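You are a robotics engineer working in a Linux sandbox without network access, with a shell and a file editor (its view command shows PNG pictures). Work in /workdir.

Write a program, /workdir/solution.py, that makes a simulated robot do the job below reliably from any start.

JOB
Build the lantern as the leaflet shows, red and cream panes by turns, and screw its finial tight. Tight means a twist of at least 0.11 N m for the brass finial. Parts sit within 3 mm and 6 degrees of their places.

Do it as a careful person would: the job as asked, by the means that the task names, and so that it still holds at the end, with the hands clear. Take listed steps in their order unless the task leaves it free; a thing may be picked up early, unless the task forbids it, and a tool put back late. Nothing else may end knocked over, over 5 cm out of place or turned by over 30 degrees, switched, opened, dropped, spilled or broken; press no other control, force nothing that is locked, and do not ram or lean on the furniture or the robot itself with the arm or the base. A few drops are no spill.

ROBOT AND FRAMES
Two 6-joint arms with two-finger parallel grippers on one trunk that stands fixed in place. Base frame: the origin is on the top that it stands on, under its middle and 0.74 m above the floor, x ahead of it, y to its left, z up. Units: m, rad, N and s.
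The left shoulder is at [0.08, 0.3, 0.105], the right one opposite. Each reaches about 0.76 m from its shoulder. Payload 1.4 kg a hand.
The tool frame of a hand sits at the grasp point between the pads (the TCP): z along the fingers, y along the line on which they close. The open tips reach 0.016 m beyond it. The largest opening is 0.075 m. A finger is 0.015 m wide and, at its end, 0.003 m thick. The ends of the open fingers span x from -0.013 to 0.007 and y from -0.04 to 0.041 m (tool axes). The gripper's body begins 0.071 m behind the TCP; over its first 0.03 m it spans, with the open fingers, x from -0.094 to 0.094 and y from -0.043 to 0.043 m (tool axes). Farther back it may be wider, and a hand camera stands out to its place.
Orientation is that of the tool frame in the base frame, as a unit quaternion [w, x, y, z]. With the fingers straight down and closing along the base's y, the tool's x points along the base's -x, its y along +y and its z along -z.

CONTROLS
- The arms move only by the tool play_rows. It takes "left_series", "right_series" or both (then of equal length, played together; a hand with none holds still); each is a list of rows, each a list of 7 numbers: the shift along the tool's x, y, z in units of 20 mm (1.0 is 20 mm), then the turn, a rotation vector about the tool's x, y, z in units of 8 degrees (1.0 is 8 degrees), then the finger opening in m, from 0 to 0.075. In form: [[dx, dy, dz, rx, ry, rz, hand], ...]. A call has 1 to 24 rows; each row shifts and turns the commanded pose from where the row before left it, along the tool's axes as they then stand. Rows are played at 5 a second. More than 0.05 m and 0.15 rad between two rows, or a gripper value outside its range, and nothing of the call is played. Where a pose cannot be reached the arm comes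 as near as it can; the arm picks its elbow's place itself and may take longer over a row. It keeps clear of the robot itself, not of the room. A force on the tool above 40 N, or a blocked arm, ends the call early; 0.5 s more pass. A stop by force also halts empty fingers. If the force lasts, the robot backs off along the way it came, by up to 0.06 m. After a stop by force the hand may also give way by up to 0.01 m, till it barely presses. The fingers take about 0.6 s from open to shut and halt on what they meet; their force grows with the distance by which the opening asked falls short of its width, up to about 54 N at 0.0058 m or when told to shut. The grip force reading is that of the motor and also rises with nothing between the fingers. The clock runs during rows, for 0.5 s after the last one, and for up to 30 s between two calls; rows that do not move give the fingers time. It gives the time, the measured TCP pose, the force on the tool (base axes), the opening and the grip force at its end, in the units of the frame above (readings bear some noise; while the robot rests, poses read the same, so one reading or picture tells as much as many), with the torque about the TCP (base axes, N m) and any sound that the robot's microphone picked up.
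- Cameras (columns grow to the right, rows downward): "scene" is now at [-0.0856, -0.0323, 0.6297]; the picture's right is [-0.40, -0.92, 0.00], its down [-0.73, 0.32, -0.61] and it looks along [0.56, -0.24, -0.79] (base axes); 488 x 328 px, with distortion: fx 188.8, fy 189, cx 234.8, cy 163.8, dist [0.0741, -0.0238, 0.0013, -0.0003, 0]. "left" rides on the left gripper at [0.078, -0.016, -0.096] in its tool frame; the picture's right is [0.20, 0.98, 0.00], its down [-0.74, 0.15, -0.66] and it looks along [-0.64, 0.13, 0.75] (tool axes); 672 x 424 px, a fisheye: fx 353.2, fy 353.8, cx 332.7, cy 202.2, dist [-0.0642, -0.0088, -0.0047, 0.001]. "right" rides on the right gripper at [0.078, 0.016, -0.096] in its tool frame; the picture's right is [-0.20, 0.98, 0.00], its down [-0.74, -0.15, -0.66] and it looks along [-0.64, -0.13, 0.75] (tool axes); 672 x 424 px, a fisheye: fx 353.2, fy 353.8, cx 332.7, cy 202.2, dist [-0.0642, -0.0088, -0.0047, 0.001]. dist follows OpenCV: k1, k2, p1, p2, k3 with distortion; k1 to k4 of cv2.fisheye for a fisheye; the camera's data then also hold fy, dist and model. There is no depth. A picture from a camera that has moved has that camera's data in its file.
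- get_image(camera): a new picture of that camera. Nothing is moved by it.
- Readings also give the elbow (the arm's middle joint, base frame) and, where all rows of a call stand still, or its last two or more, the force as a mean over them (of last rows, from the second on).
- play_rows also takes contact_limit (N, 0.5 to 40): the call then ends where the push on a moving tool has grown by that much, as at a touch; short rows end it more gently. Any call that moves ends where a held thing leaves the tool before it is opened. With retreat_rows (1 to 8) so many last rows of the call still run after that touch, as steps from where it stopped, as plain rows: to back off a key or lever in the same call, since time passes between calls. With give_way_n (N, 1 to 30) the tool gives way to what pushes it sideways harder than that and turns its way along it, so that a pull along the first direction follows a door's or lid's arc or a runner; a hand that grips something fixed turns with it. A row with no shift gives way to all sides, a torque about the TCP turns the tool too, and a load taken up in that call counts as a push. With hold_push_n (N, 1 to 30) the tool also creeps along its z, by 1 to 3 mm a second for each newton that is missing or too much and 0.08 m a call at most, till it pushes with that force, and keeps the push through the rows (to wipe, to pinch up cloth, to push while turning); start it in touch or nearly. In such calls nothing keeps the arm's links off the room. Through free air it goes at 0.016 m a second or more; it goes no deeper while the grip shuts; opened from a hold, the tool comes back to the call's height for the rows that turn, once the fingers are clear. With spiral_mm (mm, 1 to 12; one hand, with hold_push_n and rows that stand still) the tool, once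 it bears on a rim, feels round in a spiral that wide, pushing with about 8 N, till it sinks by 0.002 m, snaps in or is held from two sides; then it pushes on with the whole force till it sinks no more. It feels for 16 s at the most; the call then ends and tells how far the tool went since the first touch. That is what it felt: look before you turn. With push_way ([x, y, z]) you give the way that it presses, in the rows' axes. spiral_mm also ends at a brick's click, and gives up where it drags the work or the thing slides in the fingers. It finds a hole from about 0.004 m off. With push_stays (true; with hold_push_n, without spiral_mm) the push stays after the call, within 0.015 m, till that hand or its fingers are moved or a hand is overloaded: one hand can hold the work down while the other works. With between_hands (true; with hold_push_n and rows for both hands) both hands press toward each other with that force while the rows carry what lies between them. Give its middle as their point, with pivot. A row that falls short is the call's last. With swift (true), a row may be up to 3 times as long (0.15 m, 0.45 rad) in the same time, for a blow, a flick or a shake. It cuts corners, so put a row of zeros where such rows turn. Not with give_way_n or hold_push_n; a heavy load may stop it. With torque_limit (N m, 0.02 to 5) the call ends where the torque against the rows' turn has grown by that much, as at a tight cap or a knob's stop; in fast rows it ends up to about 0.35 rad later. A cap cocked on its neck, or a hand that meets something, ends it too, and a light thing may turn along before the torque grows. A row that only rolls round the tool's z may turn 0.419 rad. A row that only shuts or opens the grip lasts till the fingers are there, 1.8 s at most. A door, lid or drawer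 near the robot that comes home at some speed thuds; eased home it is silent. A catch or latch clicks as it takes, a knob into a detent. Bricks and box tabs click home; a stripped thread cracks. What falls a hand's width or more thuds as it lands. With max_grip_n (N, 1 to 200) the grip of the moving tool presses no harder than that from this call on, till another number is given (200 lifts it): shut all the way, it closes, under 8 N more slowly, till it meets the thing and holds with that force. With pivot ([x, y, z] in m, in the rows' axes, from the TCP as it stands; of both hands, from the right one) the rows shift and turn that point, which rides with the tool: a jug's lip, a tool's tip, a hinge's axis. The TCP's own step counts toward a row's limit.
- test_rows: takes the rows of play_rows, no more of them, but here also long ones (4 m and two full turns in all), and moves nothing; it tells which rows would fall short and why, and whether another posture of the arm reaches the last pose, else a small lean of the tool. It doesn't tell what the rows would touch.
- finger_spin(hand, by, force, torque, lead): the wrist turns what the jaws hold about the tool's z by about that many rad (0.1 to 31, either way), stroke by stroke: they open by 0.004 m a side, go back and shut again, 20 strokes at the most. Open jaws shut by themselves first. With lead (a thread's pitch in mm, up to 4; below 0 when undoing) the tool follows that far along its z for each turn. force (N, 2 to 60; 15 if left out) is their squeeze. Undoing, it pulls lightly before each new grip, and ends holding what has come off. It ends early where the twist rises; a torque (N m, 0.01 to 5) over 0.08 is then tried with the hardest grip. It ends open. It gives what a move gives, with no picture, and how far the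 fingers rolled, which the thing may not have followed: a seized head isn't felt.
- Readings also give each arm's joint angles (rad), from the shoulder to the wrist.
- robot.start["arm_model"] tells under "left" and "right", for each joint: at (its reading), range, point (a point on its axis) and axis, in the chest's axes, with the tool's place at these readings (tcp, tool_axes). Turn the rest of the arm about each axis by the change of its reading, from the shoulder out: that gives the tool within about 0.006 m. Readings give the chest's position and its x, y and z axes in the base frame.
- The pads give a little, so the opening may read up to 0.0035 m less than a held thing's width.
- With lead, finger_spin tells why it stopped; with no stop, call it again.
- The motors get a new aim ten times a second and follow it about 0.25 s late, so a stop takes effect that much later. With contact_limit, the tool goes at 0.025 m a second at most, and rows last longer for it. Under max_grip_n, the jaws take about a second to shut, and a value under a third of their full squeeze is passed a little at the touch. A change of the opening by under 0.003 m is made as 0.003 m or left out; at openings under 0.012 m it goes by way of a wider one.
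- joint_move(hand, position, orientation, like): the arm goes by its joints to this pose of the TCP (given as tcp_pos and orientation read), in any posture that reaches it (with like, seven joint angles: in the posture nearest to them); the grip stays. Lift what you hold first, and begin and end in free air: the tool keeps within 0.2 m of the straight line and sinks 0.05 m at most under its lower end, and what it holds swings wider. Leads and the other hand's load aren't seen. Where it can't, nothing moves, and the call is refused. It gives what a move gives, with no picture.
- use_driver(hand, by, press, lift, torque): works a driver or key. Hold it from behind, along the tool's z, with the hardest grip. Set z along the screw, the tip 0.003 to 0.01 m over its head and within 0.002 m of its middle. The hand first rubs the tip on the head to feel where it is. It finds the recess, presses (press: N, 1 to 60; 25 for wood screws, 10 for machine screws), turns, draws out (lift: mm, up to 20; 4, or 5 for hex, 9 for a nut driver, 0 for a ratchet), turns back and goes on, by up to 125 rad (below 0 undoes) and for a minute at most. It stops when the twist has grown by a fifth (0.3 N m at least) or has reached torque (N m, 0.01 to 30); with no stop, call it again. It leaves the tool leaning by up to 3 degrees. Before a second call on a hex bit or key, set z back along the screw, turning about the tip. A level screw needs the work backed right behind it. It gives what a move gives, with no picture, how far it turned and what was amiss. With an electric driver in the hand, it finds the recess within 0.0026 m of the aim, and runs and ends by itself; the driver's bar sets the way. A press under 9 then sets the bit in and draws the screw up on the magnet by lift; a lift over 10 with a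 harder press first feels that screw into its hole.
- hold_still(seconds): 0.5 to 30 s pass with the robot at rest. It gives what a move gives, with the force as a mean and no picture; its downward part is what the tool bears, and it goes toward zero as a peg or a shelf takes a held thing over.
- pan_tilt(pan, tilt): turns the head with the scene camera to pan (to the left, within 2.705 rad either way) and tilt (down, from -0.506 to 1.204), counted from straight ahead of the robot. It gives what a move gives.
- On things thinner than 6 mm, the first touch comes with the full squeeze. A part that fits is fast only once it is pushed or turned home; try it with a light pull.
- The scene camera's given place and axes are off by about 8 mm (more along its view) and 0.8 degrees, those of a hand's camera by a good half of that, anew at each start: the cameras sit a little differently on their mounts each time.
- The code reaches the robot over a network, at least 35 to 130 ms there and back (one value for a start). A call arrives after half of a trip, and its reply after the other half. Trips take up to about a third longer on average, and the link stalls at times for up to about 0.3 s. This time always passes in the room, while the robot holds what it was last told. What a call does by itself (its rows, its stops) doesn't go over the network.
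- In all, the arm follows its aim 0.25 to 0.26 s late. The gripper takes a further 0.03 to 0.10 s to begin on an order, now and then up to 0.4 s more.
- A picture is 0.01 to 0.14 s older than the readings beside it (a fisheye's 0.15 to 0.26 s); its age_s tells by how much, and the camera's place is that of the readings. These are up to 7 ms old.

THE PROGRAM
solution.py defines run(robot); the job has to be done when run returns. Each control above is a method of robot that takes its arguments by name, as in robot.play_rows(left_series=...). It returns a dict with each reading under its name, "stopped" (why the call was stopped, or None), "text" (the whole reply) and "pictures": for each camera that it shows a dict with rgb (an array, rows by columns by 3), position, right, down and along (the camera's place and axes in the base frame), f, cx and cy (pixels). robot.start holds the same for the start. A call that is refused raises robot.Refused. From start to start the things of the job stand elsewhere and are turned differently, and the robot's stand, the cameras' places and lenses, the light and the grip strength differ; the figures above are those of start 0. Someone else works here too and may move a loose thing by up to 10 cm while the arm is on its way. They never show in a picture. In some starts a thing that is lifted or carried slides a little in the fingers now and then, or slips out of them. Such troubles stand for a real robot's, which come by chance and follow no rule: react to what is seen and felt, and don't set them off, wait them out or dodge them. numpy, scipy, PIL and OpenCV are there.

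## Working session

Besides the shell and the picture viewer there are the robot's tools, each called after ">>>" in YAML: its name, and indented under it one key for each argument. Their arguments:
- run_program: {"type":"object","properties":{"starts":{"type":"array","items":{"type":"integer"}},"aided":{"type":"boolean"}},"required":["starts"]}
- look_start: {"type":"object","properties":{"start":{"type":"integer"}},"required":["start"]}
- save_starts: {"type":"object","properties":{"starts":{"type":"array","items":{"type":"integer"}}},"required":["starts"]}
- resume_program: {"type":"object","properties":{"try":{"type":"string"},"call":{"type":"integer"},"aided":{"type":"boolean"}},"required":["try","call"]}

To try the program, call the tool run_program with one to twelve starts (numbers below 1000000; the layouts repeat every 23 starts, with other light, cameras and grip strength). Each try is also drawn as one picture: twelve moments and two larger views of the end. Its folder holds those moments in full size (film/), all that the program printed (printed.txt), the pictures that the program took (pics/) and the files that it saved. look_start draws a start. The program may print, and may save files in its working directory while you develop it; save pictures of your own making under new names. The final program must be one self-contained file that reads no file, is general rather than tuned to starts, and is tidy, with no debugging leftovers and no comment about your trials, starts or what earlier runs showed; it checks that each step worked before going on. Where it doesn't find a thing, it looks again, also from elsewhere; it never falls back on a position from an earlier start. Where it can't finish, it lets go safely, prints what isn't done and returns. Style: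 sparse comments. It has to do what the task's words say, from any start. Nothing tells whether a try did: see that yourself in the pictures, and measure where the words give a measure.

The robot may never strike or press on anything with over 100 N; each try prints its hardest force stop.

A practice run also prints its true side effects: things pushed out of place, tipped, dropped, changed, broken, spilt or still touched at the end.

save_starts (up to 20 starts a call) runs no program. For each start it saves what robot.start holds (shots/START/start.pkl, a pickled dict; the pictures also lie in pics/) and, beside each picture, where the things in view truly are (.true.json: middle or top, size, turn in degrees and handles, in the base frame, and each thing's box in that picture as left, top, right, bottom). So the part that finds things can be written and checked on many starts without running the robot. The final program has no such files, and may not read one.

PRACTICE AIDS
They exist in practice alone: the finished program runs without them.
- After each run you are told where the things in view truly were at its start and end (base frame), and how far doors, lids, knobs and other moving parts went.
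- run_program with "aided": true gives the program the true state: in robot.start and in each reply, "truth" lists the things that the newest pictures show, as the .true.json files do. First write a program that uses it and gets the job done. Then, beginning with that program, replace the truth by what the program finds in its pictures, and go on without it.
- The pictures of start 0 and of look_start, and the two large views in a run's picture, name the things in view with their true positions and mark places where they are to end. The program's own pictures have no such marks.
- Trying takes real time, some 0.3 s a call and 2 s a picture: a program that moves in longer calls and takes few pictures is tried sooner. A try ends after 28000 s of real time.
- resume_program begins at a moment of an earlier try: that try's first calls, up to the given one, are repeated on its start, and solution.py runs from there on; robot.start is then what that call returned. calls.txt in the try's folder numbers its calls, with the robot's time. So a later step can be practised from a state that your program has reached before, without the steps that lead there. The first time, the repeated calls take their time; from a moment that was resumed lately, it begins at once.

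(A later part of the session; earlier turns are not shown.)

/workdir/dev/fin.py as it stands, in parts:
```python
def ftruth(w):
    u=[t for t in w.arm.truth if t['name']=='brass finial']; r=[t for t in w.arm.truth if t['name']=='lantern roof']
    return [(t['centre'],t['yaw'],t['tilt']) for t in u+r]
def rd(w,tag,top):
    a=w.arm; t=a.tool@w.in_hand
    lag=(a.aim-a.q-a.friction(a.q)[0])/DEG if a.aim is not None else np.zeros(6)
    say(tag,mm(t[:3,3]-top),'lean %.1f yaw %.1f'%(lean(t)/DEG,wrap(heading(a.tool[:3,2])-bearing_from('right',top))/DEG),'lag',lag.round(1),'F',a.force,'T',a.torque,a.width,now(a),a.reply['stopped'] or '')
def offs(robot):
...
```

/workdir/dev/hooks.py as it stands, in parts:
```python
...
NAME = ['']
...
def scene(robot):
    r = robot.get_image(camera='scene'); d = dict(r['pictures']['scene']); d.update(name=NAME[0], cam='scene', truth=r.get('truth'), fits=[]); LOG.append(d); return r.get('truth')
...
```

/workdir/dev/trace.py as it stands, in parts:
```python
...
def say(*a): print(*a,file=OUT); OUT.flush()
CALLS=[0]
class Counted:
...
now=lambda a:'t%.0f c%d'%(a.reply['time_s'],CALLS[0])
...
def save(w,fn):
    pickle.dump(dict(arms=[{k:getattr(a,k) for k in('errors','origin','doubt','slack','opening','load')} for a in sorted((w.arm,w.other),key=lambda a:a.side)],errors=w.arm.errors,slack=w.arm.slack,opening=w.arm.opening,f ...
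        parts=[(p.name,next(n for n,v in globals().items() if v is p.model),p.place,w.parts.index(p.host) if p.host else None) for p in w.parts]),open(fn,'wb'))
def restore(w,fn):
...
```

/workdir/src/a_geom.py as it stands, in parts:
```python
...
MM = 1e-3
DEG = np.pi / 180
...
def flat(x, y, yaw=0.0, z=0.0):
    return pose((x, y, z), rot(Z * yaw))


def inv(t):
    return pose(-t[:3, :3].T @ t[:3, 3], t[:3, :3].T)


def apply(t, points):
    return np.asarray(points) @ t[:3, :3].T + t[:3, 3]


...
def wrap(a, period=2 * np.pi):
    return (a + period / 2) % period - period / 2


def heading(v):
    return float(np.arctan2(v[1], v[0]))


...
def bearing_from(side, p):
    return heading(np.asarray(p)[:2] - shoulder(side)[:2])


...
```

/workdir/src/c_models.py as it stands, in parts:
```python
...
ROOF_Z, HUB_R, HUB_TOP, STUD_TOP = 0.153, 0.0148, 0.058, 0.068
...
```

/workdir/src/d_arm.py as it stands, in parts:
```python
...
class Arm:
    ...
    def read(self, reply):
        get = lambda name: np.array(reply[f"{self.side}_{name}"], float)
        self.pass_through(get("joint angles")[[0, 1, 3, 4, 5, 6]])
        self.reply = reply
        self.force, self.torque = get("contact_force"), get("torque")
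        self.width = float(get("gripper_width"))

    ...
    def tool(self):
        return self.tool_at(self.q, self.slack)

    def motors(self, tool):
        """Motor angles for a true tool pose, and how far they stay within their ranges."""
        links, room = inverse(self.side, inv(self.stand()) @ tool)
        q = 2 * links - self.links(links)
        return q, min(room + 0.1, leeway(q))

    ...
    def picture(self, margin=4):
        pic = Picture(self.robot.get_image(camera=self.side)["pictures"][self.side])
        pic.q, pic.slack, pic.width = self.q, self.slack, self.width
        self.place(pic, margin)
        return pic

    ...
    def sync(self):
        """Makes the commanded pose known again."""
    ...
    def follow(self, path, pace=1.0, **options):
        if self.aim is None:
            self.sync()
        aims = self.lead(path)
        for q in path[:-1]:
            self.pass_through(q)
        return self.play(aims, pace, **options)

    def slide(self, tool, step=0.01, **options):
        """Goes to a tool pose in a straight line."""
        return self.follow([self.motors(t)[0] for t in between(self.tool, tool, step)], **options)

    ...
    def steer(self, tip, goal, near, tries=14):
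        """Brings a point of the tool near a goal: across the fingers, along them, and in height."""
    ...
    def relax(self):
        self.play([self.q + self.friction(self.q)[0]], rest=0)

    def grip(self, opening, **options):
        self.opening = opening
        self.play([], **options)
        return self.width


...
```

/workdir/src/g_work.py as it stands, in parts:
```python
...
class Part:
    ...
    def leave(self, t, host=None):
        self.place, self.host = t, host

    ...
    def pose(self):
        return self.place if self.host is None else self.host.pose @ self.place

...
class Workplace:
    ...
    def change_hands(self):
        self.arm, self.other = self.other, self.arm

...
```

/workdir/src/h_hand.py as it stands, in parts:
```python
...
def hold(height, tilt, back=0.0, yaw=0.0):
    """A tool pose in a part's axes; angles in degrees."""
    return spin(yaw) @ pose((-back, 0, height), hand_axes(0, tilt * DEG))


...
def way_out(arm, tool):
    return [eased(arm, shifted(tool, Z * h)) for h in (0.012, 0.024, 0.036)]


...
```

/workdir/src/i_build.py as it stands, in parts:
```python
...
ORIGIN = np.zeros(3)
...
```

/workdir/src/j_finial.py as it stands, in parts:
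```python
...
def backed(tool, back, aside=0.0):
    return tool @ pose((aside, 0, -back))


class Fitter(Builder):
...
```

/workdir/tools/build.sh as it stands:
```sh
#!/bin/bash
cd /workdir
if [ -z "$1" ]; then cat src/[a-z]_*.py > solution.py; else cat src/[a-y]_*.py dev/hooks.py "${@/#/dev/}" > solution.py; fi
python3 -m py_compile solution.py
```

```bash
cd /workdir && cat runs/031_start0/trace.txt | cut -c1-230
```

```text
c 954
45 [-1.6  1.  -0.5] lean 0.7 yaw 46.3 lag [ 0.3 -1.3  1.2 -1.6  1.2  1.3] F [ 1.6 -0.8  0.8] T [ 0.01 -0.12  0.06] 0.0244 t1475 c956 
      fin -56.0 0.233 roof -98.0 LT [0.0, 0.09, 0.0] [1.3, -0.1, 0.1] [ 47.21  17.02   0.   135.62 -60.22  68.53  87.72]
35 [-3.1  0.4 -0.7] lean 0.6 yaw 35.8 lag [ 0.2 -0.8  0.8 -1.3  0.9  0.7] F [ 2.2 -1.1  1.1] T [ 0.04 -0.03  0.07] 0.0244 t1478 c958 
      fin -66.0 0.234 roof -98.0 LT [-0.05, 0.06, 0.01] [-0.3, -0.1, -0.3] [ 47.21  17.02   0.   135.62 -60.22  68.3   87.72]
25 [-2.7 -0.1 -0.1] lean 0.5 yaw 26.0 lag [ 0.5 -0.9  1.1 -1.7  1.3  1.2] F [ 0.9 -1.9  1.8] T [-0.04 -0.06  0.07] 0.0244 t1480 c960 
      fin -75.0 0.234 roof -98.0 LT [0.01, 0.03, -0.05] [1.2, -0.8, 0.8] [ 47.21  17.02   0.   135.62 -60.22  68.3   87.72]
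15 [-3.4 -0.1 -0.1] lean 0.6 yaw 15.6 lag [ 0.3 -0.8  1.1 -1.8  0.9  0.8] F [ 0.6 -1.7  0.9] T [0.03 0.04 0.03] 0.0242 t1482 c962 
      fin -85.0 0.234 roof -98.0 LT [-0.1, 0.01, -0.06] [0.2, -0.5, 0.3] [ 47.21  17.02   0.   135.62 -60.22  68.3   87.72]
5 [-2.8 -0.6 -0.7] lean 0.6 yaw 5.1 lag [ 0.  -0.9  1.1 -1.9  0.5  0.7] F [ 2.7 -0.2  1.6] T [-0.01  0.07  0.  ] 0.0242 t1485 c964 
      fin -93.0 0.234 roof -98.0 LT [-0.02, 0.03, -0.02] [-0.2, -0.1, -0.2] [ 47.21  17.02   0.   135.62 -60.22  68.3   87.72]
-5 [-1.6 -0.4 -1.2] lean 0.7 yaw -4.8 lag [ 0.3  0.7 -0.7  0.4  0.8  0.8] F [-1.1 -0.6 -2.2] T [ 0.04 -0.02  0.07] 0.0237 t1487 c966 
      fin -100.0 0.233 roof -98.0 LT [-0.11, 0.03, -0.03] [0.6, 0.3, -0.4] [ 47.21  17.02   0.   135.62 -60.22  68.41  87.61]
-15 [-0.  -0.3 -1.1] lean 0.4 yaw -14.9 lag [ 0.3  0.7 -0.9  0.9  0.8  1.1] F [-0.2 -2.  -3. ] T [ 0.09 -0.03  0.19] 0.0237 t1490 c968 
      fin -109.0 0.233 roof -98.0 LT [-0.18, 0.03, -0.06] [-0.1, 0.3, -0.4] [ 47.21  17.02   0.   135.62 -60.1   68.58  87.61]
-25 [-0.1 -1.  -1.2] lean 0.5 yaw -24.8 lag [ 0.5  0.9 -1.1  1.1  1.1  1.8] F [-0.7 -2.8 -1.5] T [0.06 0.04 0.22] 0.0237 t1492 c970 
      fin -118.0 0.233 roof -98.0 LT [-0.18, 0.01, -0.04] [1.5, 0.6, 0.2] [ 47.21  17.02   0.   135.62 -60.1   68.53  87.61]
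-35 [-0.7 -1.  -1.1] lean 0.8 yaw -35.1 lag [ 0.4  0.8 -0.9  0.6  0.9  1.7] F [-1.2 -2.7 -1.9] T [0.13 0.01 0.25] 0.0234 t1494 c972 
      fin -127.0 0.233 roof -98.0 LT [-0.21, 0.0, -0.12] [0.1, 0.5, 0.2] [ 47.21  17.02   0.   135.62 -60.1   68.41  87.61]
-45 [-3.9 -1.6 -1.7] lean 1.7 yaw -44.9 lag [ 0.4  0.9 -0.9  0.1  1.6  2.6] F [-1.  -4.1 -1.2] T [0.23 0.04 0.46] 0.0242 t1496 c974 
      fin -129.0 0.233 roof -99.0 LT [-0.26, 0.0, -0.32] [0.4, 1.5, -0.3] [ 47.21  17.02   0.   135.62 -60.1   67.9   87.61]
base [0.323, -0.198] -158.0 | po5 [1 1 0] 1 | pa2 [0 0 0] 0 | po4 [0 1 0] 1 | pa3 [0 1 0] 0 | pa4 [0 1 0] 0 | po0 [1 0 0] 1 | pa1 [0 0 0] 0 | po1 [ 0 -1  0] 1 | pa0 [-1 -1  0] 0 | po2 [-1  0  0] 1 | pa5 [0 1 0] 0 | roof [  2.  -1.
c 980
45 [-7.4  0.6 -0.1] lean 0.6 yaw 47.4 lag [ 0.1 -0.8  1.2 -3.   1.1  3. ] F [ 0.5 -3.4  2.6] T [-0.03  0.07  0.59] 0.0237 t1510 c982 
      fin -131.0 0.233 roof -100.0 LT [-0.17, 0.02, -0.37] [0.7, 1.7, 1.5] [ 47.21  17.02   0.   135.62 -60.22  67.9   87.72]
35 [-6.3  1.5  0.4] lean 0.3 yaw 37.0 lag [ 0.1 -0.6  1.  -2.3  1.5  2.3] F [ 0.7 -1.   2.3] T [0.   0.07 0.43] 0.0247 t1512 c984 
      fin -131.0 0.233 roof -101.0 LT [-0.16, 0.03, -0.28] [0.6, 1.2, -0.5] [ 47.21  17.02   0.   135.62 -60.22  67.9   87.72]
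25 [-6.6  1.  -0.3] lean 0.5 yaw 26.7 lag [ 0.  -0.5  1.  -2.3  1.3  2. ] F [ 0.9 -0.8  1.7] T [-0.06  0.01  0.29] 0.025 t1515 c986 
      fin -131.0 0.233 roof -101.0 LT [-0.08, 0.07, -0.22] [0.2, 0.0, -1.2] [ 47.21  17.02   0.   135.62 -60.22  67.78  87.72]
15 [-3.2  1.8  0.4] lean 0.5 yaw 16.0 lag [ 0.1 -0.3  0.6 -1.   1.3  0.8] F [ 0.6 -0.2  1. ] T [-0.04  0.01  0.05] 0.0242 t1517 c988 
      fin -131.0 0.233 roof -101.0 LT [0.0, 0.04, -0.06] [0.7, -1.5, 0.5] [ 47.21  17.02   0.   135.62 -60.22  68.01  87.72]
5 [-2.1  0.6  0.5] lean 0.0 yaw 6.2 lag [ 0.4 -0.7  0.9 -1.4  1.6  1.7] F [ 0.7 -1.6  1. ] T [-0.1   0.01  0.24] 0.0231 t1520 c990 
      fin -131.0 0.234 roof -101.0 LT [-0.06, 0.06, -0.14] [-0.1, 0.4, 0.1] [ 47.21  16.9    0.   135.62 -60.22  68.12  87.72]
-5 [-1.2  0.6 -0.1] lean 0.3 yaw -3.6 lag [ 0.5  0.9 -0.8  0.8  1.8  2.1] F [-0.2 -3.  -1.8] T [0.19 0.02 0.36] 0.0234 t1522 c992 
      fin -131.0 0.233 roof -101.0 LT [-0.25, 0.07, -0.24] [-0.1, 0.6, 0.6] [ 47.21  17.02   0.   135.62 -60.22  67.78  87.72]
-15 [ 1.3 -0.4  0.8] lean 0.4 yaw -15.1 lag [ 0.3  0.5 -0.5  0.9  0.6  1.3] F [-0.3 -2.3 -1.9] T [ 0.14 -0.05  0.24] 0.0221 t1525 c994 
      fin -131.0 0.233 roof -101.0 LT [-0.25, 0.05, -0.17] [-0.1, 0.9, -0.1] [ 47.21  17.02   0.   135.68 -60.1   67.72  87.72]
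-25 [ 2.5 -2.8  0.9] lean 1.0 yaw -25.5 lag [ 0.6  0.9 -1.   1.5  0.3  1.9] F [ 0.3 -2.7 -2.4] T [-0.02 -0.02  0.22] 0.0218 t1527 c996 
      fin -132.0 0.233 roof -101.0 LT [-0.19, -0.02, -0.15] [0.8, 0.4, -0.1] [ 47.21  16.9    0.   135.68 -60.1   67.49  87.72]
-35 [ 2.8 -6.2  0.4] lean 2.0 yaw -36.9 lag [ 0.7  0.6 -0.8  0.9 -0.6  2.3] F [ 0.7 -4.4 -1.9] T [0.05 0.03 0.27] 0.0216 t1530 c998 
      fin -132.0 0.233 roof -102.0 LT [-0.15, -0.05, -0.18] [-0.2, 2.0, -0.1] [ 47.33  16.9    0.   135.68 -60.22  67.32  87.72]
-45 [ 2.1 -9.6  1. ] lean 3.1 yaw -47.9 lag [ 0.6  0.5 -0.9  0.3 -1.6  2.3] F [ 0.1 -4.2 -3.7] T [ 0.06 -0.07  0.36] 0.0213 t1532 c1000 
      fin -132.0 0.234 roof -102.0 LT [-0.15, -0.03, -0.26] [-0.3, 3.5, 0.1] [ 47.33  16.9    0.   135.68 -60.22  67.09  87.72]
base [0.323, -0.198] -158.0 | po5 [2 1 0] 2 | pa2 [0 0 0] 0 | po4 [-1  2  0] 2 | pa3 [0 1 0] 0 | pa4 [0 1 0] 0 | po0 [ 4 -2  0] 4 | pa1 [ 0 -3  1] 3 | po1 [ 1 -5  0] 5 | pa0 [-1  0  0] 1 | po2 [-3 -4  0] 4 | pa5 [0 1 0] 0 | roof [
c 1006
45 [-7.5  0.5 -0.1] lean 0.6 yaw 47.3 lag [ 0.3 -0.7  1.1 -2.9  1.4  2.8] F [ 1.5 -1.6  2.1] T [-0.02  0.07  0.53] 0.0234 t1545 c1008 
      fin -132.0 0.234 roof -101.0 LT [-0.12, 0.04, -0.39] [1.3, -0.1, -0.7] [ 47.33  16.9    0.   135.68 -60.28  68.18  87.78]
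35 [-8.3  1.4  0. ] lean 0.6 yaw 37.2 lag [-0.  -0.5  1.  -2.7  1.3  2.2] F [ 0.2 -2.8  1.9] T [-0.01  0.1   0.5 ] 0.0242 t1548 c1010 
      fin -134.0 0.234 roof -104.0 LT [-0.09, -0.01, -0.31] [1.1, 2.0, 1.2] [ 47.1   16.9    0.   135.68 -60.22  68.18  87.72]
25 [-6.8  2.5 -0.1] lean 0.5 yaw 27.0 lag [-0.3 -0.5  1.  -2.2  1.3  1.7] F [ 1.5 -1.2  3. ] T [0.01 0.03 0.31] 0.025 t1550 c1012 
      fin -134.0 0.234 roof -104.0 LT [-0.06, -0.01, -0.22] [2.0, 0.2, 0.8] [ 47.1   16.9    0.   135.68 -60.22  68.3   87.72]
15 [-5.8  1.7 -0.2] lean 0.7 yaw 17.0 lag [ 0.1 -0.7  1.1 -2.2  1.7  1.6] F [ 1.4 -0.2  1.2] T [-0.08 -0.06  0.2 ] 0.0247 t1553 c1014 
      fin -134.0 0.234 roof -104.0 LT [-0.01, 0.08, -0.14] [0.2, 0.7, 0.6] [ 47.1   16.9    0.   135.68 -60.28  68.3   87.72]
5 [-2.7  1.  -0.1] lean 0.4 yaw 6.1 lag [ 0.3 -0.8  1.  -1.5  1.4  1.1] F [ 0.3 -0.5  1.3] T [-0.04  0.04  0.15] 0.0234 t1556 c1016 
      fin -134.0 0.234 roof -104.0 LT [-0.07, 0.08, -0.09] [-0.1, 0.3, 0.3] [ 47.1   16.9    0.   135.68 -60.28  68.53  87.72]
-5 [-1.8  0.7 -0.3] lean 0.5 yaw -3.3 lag [ 0.6  0.9 -0.8  0.7  2.1  2.5] F [-1.6 -1.7 -1.6] T [0.04 0.06 0.39] 0.0234 t1558 c1018 
      fin -134.0 0.233 roof -104.0 LT [-0.22, 0.01, -0.23] [1.5, 0.5, 0.1] [ 47.1   16.9    0.   135.68 -60.22  68.53  87.72]
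-15 [ 1.5 -0.4  0.4] lean 0.2 yaw -15.1 lag [ 0.4  0.8 -0.9  1.3  0.6  0.8] F [-0.3 -2.3 -1. ] T [ 0.14 -0.03  0.04] 0.0224 t1560 c1020 
      fin -134.0 0.233 roof -104.0 LT [-0.26, 0.08, 0.0] [0.8, 0.9, -0.9] [ 47.1   16.9    0.   135.68 -60.22  68.53  87.72]
-25 [ 2.9 -2.8 -0.1] lean 1.0 yaw -26.0 lag [ 0.5  0.6 -0.9  1.4  0.   1.6] F [-0.2 -2.8 -2. ] T [ 0.04 -0.01  0.14] 0.0218 t1563 c1022 
      fin -134.0 0.233 roof -104.0 LT [-0.15, 0.02, -0.09] [0.6, 0.0, -0.9] [ 47.1   16.9    0.   135.68 -60.22  68.41  87.72]
-35 [ 2.4 -5.   0.6] lean 1.4 yaw -36.0 lag [ 0.8  1.  -1.1  1.3 -0.   2.4] F [ 1.2 -3.2 -2.3] T [0.05 0.   0.3 ] 0.0216 t1565 c1024 
      fin -135.0 0.233 roof -104.0 LT [-0.14, -0.11, -0.13] [-0.5, 1.7, -0.5] [ 47.1   16.9    0.   135.68 -60.22  68.12  87.61]
-45 [ 2.2 -8.8  0.4] lean 2.8 yaw -47.6 lag [ 0.7  0.5 -0.9  0.5 -1.2  2.5] F [ 1.  -4.4 -3.7] T [ 0.02 -0.08  0.35] 0.0213 t1567 c1026 
      fin -135.0 0.234 roof -105.0 LT [-0.15, -0.04, -0.16] [-0.6, 1.2, -1.3] [ 47.1   16.9    0.   135.68 -60.22  67.9   87.61]
base [0.323, -0.198] -158.0 | po5 [3 0 0] 2 | pa2 [2 0 0] 2 | po4 [-1  1  0] 1 | pa3 [0 1 0] 0 | pa4 [0 1 0] 0 | po0 [ 5 -5  0] 6 | pa1 [ 0 -6  2] 6 | po1 [ 1 -8  0] 8 | pa0 [-1 -3  1] 1 | po2 [-3 -7  0] 7 | pa5 [0 1 0] 0 | roof [
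```

```bash
cd /workdir && cat > dev/p12.py <<'EOF'
def probe(robot):
    robot=Counted(robot); w=Fitter(robot); NAME[0]='screw'; a=w.arm; L=w.other
    restore(w,'/workdir/runs/030_start0/state_c950.pkl'); f=w.finial
    try:
        top=apply(w.base.pose,Z*(ROOF_Z+HUB_TOP+.001)); out=bearing_from('right',top)
        g=hold(.020,44,.005); w.in_hand=inv(g)
        def over(y,z=0): return flat(top[0],top[1],out+y*DEG,top[2]+z)@g
        a.sync(); y0=-45
        for n,lim in enumerate((.08,.12,.16,.2,.2)):
            a.opening=.042; a.follow([a.motors(over(y))[0] for y in list(range(y0,55,10))+[55]],pace=.8)
            a.sync()
            a.steer(ORIGIN,over(55)[:3,3],[MM,1.5*MM,1.5*MM]); a.grip(0,max_grip_n=24,rest=5)
            ok=a.follow([a.motors(over(y))[0] for y in range(51,-42,-4)],pace=.6,rest=0,torque_limit=lim); rd(w,'lim %.2f'%lim,top); say(a.reply['text'].split('\n')[0],a.reply['right_grip_force'])
            y0=int(wrap(heading(a.tool[:3,2])-out)/DEG); a.picture(); R=a.reply; u=ftruth(w)
            say('      fin',u[0][1],u[0][0][2],'roof',u[1][1],'LT',R['left_torque'],R['left_contact_force'])
            a.relax(); a.grip(.042,rest=3); say(offs(robot))
        a.follow([a.motors(t)[0] for t in way_out(a,a.tool)],pace=.3); w.held=None; w.finial.leave(pose(Z*HUB_TOP),w.roof)
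        save(w,'state_c%d.pkl'%CALLS[0])
        w.change_hands(); L.read(a.reply); L.relax(); L.grip(.009,rest=6); say(offs(robot)); L.grip(.022,rest=3); say(offs(robot))
        L.slide(backed(L.tool,.05),step=.005,pace=.2); say(offs(robot)); L.picture()
    except Exception as e:
        print('TROUBLE',NAME[0],repr(e)); say(traceback.format_exc()); scene(robot); w.arm.picture()
    print(now(w.arm))
EOF
tools/build.sh trace.py fin.py p12.py
```

```text
(no output)
```

>>> resume_program:
  try: "030_start0"
  call: 950
  aided: true

```text
start 0: the program ran to its end; ended at 1544 s after 63 calls; force stops 0; side effects: none; picture: runs/032_start0/film.png
truly, at the start (base frame, m): lantern base middle [0.372, -0.174, 0.016], turned 179.0 degrees; electric candle middle [0.133, -0.448, 0.033], turned -54.0 degrees; lantern post middle [0.207, 0.069, 0.075], turned -90.0 degrees; red silk pane middle [0.227, -0.382, 0.069], turned -90.0 degrees; lantern post middle [0.207, 0.023, 0.075], turned -90.0 degrees; cream silk pane middle [0.362, -0.382, 0.069], turned -90.0 degrees; lantern post middle [0.207, -0.023, 0.075], turned -90.0 degrees; red silk pane middle [0.272, -0.382, 0.069], turned -90.0 degrees; lantern post middle [0.253, 0.069, 0.075], turned -90.0 degrees; cream silk pane middle [0.407, -0.382, 0.069], turned -90.0 degrees; lantern post middle [0.253, 0.023, 0.075], turned -90.0 degrees; red silk pane middle [0.317, -0.382, 0.069], turned -90.0 degrees; lantern post middle [0.253, -0.023, 0.075], turned -90.0 degrees; cream silk pane middle [0.452, -0.382, 0.069], turned -90.0 degrees; lantern roof middle [0.37, 0.024, 0.034], turned -95.0 degrees; brass finial middle [0.34, -0.464, 0.012], turned -85.0 degrees
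truly, at the end (base frame, m): lantern base middle [0.323, -0.198, 0.016], turned -158.0 degrees; electric candle middle [0.323, -0.198, 0.051], turned 88.0 degrees; lantern post middle [0.266, -0.153, 0.092], turned -128.0 degrees; red silk pane middle [0.385, -0.207, 0.084], turned 82.0 degrees; lantern post middle [0.333, -0.127, 0.092], turned -128.0 degrees; lantern post middle [0.39, -0.171, 0.092], turned -144.0 degrees; red silk pane middle [0.299, -0.14, 0.084], turned 22.0 degrees; lantern post middle [0.256, -0.225, 0.092], turned -124.0 degrees; cream silk pane middle [0.346, -0.256, 0.084], turned 23.0 degrees; lantern post middle [0.313, -0.269, 0.092], turned -159.0 degrees; red silk pane middle [0.284, -0.246, 0.084], turned -38.0 degrees; lantern post middle [0.38, -0.242, 0.092], turned -158.0 degrees; cream silk pane middle [0.261, -0.19, 0.084], turned 82.0 degrees; lantern roof middle [0.323, -0.198, 0.187], turned -98.0 degrees; brass finial middle [0.323, -0.198, 0.232], turned -128.0 degrees; model table middle [0.25, 0.168, 0.012], turned -90.0 degrees
   [screw 1483.2] stopped in row 20 (right hand): the torque grew by the amount asked; the commanded pose is now the measured one stopped in row 20 (right hand): the torque grew by the amount asked; the commanded pose is now the measured one
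   [screw 1495.5] stopped in row 3 (right hand): the torque grew by the amount asked; the commanded pose is now the measured one stopped in row 3 (right hand): the torque grew by the amount asked; the commanded pose is now the measured one
   [screw 1509.9] stopped in row 5 (right hand): the torque grew by the amount asked; the commanded pose is now the measured one stopped in row 5 (right hand): the torque grew by the amount asked; the commanded pose is now the measured one
   [screw 1520.0] stopped in row 3 (right hand): the torque grew by the amount asked; the commanded pose is now the measured one stopped in row 3 (right hand): the torque grew by the amount asked; the commanded pose is now the measured one
   [screw 1529.6] stopped in row 3 (right hand): the torque grew by the amount asked; the commanded pose is now the measured one stopped in row 3 (right hand): the torque grew by the amount asked; the commanded pose is now the measured one
t1544 c1013
```

```bash
cd /workdir && cat runs/032_start0/trace.txt | cut -c1-290
```

```text
lim 0.08 [-1.1 -0.8 -0.6] lean 0.5 yaw -18.4 lag [0. 0. 0. 0. 0. 0.] F [0.5 1.5 0.6] T [ 0.04 -0.02 -0.16] 0.0237 t1483 c957 stopped in row 20 (right hand): the torque grew by the amount asked; the commanded pose is now the measured one
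time_s: 1483.2 20.9
      fin -111.0 0.233 roof -98.0 LT [-0.16, 0.06, 0.1] [-0.3, 0.4, -0.3]
base [0.323, -0.198] -158.0 | po5 [0 0 0] 0 | pa2 [0 0 0] 0 | po4 [0 1 0] 1 | po3 [-1  0  0] 0 | pa4 [0 1 0] 0 | po0 [0 0 0] 0 | pa1 [0 0 0] 0 | po1 [0 0 0] 0 | pa0 [-1 -1  0] 0 | po2 [-1  0  0] 0 | pa5 [0 1 0] 0 | roof [  2.  -1. 188.] yaw 0 tilt 1
lim 0.12 [-1.8  0.9 -1.1] lean 0.2 yaw 51.8 lag [0. 0. 0. 0. 0. 0.] F [-0.7  0.3 -0.5] T [-0.01  0.1  -0.1 ] 0.025 t1496 c966 stopped in row 3 (right hand): the torque grew by the amount asked; the commanded pose is now the measured one
time_s: 1495.5 19.8
      fin -115.0 0.233 roof -98.0 LT [-0.24, -0.08, 0.05] [-0.2, 0.5, -0.2]
base [0.323, -0.198] -158.0 | po5 [0 0 0] 0 | pa2 [0 0 0] 0 | po4 [0 1 0] 1 | po3 [-1  0  0] 0 | pa4 [0 1 0] 0 | po0 [0 0 0] 0 | pa1 [0 0 0] 0 | po1 [0 0 0] 0 | pa0 [-1 -1  0] 0 | po2 [-1  0  0] 0 | pa5 [0 1 0] 0 | roof [  2.  -1. 188.] yaw 0 tilt 1
lim 0.16 [-3.6  0.4 -0.3] lean 0.2 yaw 43.4 lag [0. 0. 0. 0. 0. 0.] F [-1.4  1.  -0.2] T [ 0.08  0.08 -0.1 ] 0.0247 t1510 c980 stopped in row 5 (right hand): the torque grew by the amount asked; the commanded pose is now the measured one
time_s: 1509.9 20.6
      fin -126.0 0.233 roof -98.0 LT [-0.16, -0.09, 0.1] [0.5, 0.4, 1.0]
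base [0.323, -0.198] -158.0 | po5 [1 1 0] 1 | pa2 [0 0 0] 0 | po4 [0 1 0] 1 | po3 [-2  1  0] 1 | pa4 [0 1 0] 0 | po0 [1 0 0] 1 | pa1 [0 0 0] 0 | po1 [ 0 -2  0] 1 | pa0 [-1 -1  0] 0 | po2 [-2 -1  0] 1 | pa5 [0 1 0] 0 | roof [  3.  -0. 188.] yaw 0 tilt 1
lim 0.20 [-6.1  1.4 -0.2] lean 0.1 yaw 50.0 lag [0. 0. 0. 0. 0. 0.] F [-1.   0.9  0. ] T [ 0.09  0.18 -0.11] 0.0237 t1520 c989 stopped in row 3 (right hand): the torque grew by the amount asked; the commanded pose is now the measured one
time_s: 1520.0 21.1
      fin -129.0 0.233 roof -99.0 LT [-0.26, -0.11, 0.08] [0.4, 0.3, 0.4]
base [0.323, -0.198] -158.0 | po5 [2 2 0] 2 | pa2 [0 0 0] 0 | po4 [-1  2  0] 2 | po3 [-3  1  0] 2 | pa4 [0 1 0] 0 | po0 [ 2 -1  0] 2 | pa1 [ 0 -1  0] 1 | po1 [ 0 -3  0] 3 | pa0 [-1 -1  0] 0 | po2 [-2 -2  0] 3 | pa5 [0 1 0] 0 | roof [  6.  -1. 188.] yaw -1 tilt 1
lim 0.20 [-3.6 -0.2 -1.4] lean 0.5 yaw 51.0 lag [0. 0. 0. 0. 0. 0.] F [-1.3  0.5  0.2] T [ 0.    0.08 -0.17] 0.0237 t1530 c998 stopped in row 3 (right hand): the torque grew by the amount asked; the commanded pose is now the measured one
time_s: 1529.6 21.3
      fin -128.0 0.233 roof -98.0 LT [-0.22, -0.05, 0.1] [0.3, 0.7, 0.1]
base [0.323, -0.198] -158.0 | po5 [1 1 0] 1 | pa2 [0 0 0] 0 | po4 [0 1 0] 1 | po3 [-2  1  0] 1 | pa4 [0 1 0] 0 | po0 [1 0 0] 1 | pa1 [0 0 0] 0 | po1 [ 0 -2  0] 1 | pa0 [-1 -1  0] 0 | po2 [-2 -1  0] 1 | pa5 [0 1 0] 0 | roof [  3.  -0. 188.] yaw 0 tilt 1
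base [0.323, -0.198] -158.0 | po5 [1 0 0] 0 | pa2 [0 0 0] 0 | po4 [1 0 0] 0 | po3 [0 1 0] 0 | pa4 [0 1 0] 0 | po0 [0 0 0] 0 | pa1 [0 0 0] 0 | po1 [0 0 0] 0 | pa0 [-1 -1  0] 0 | po2 [0 0 0] 0 | pa5 [0 1 0] 0 | roof [  0.   0. 187.] yaw 0 tilt 0
base [0.323, -0.198] -158.0 | po5 [0 0 0] 0 | pa2 [0 0 0] 0 | po4 [1 0 0] 0 | po3 [0 0 0] 0 | pa4 [0 1 0] 0 | po0 [0 0 0] 0 | pa1 [0 0 0] 0 | po1 [0 0 0] 0 | pa0 [-1 -1  0] 0 | po2 [0 0 0] 0 | pa5 [0 1 0] 0 | roof [  0.   0. 187.] yaw 0 tilt 0
base [0.323, -0.198] -158.0 | po5 [1 0 0] 0 | pa2 [0 0 0] 0 | po4 [0 0 0] 0 | po3 [0 0 0] 0 | pa4 [0 1 0] 0 | po0 [0 0 0] 0 | pa1 [0 0 0] 0 | po1 [0 0 0] 0 | pa0 [-1 -1  0] 0 | po2 [0 0 0] 0 | pa5 [0 1 0] 0 | roof [  0.   0. 187.] yaw 0 tilt 0
```

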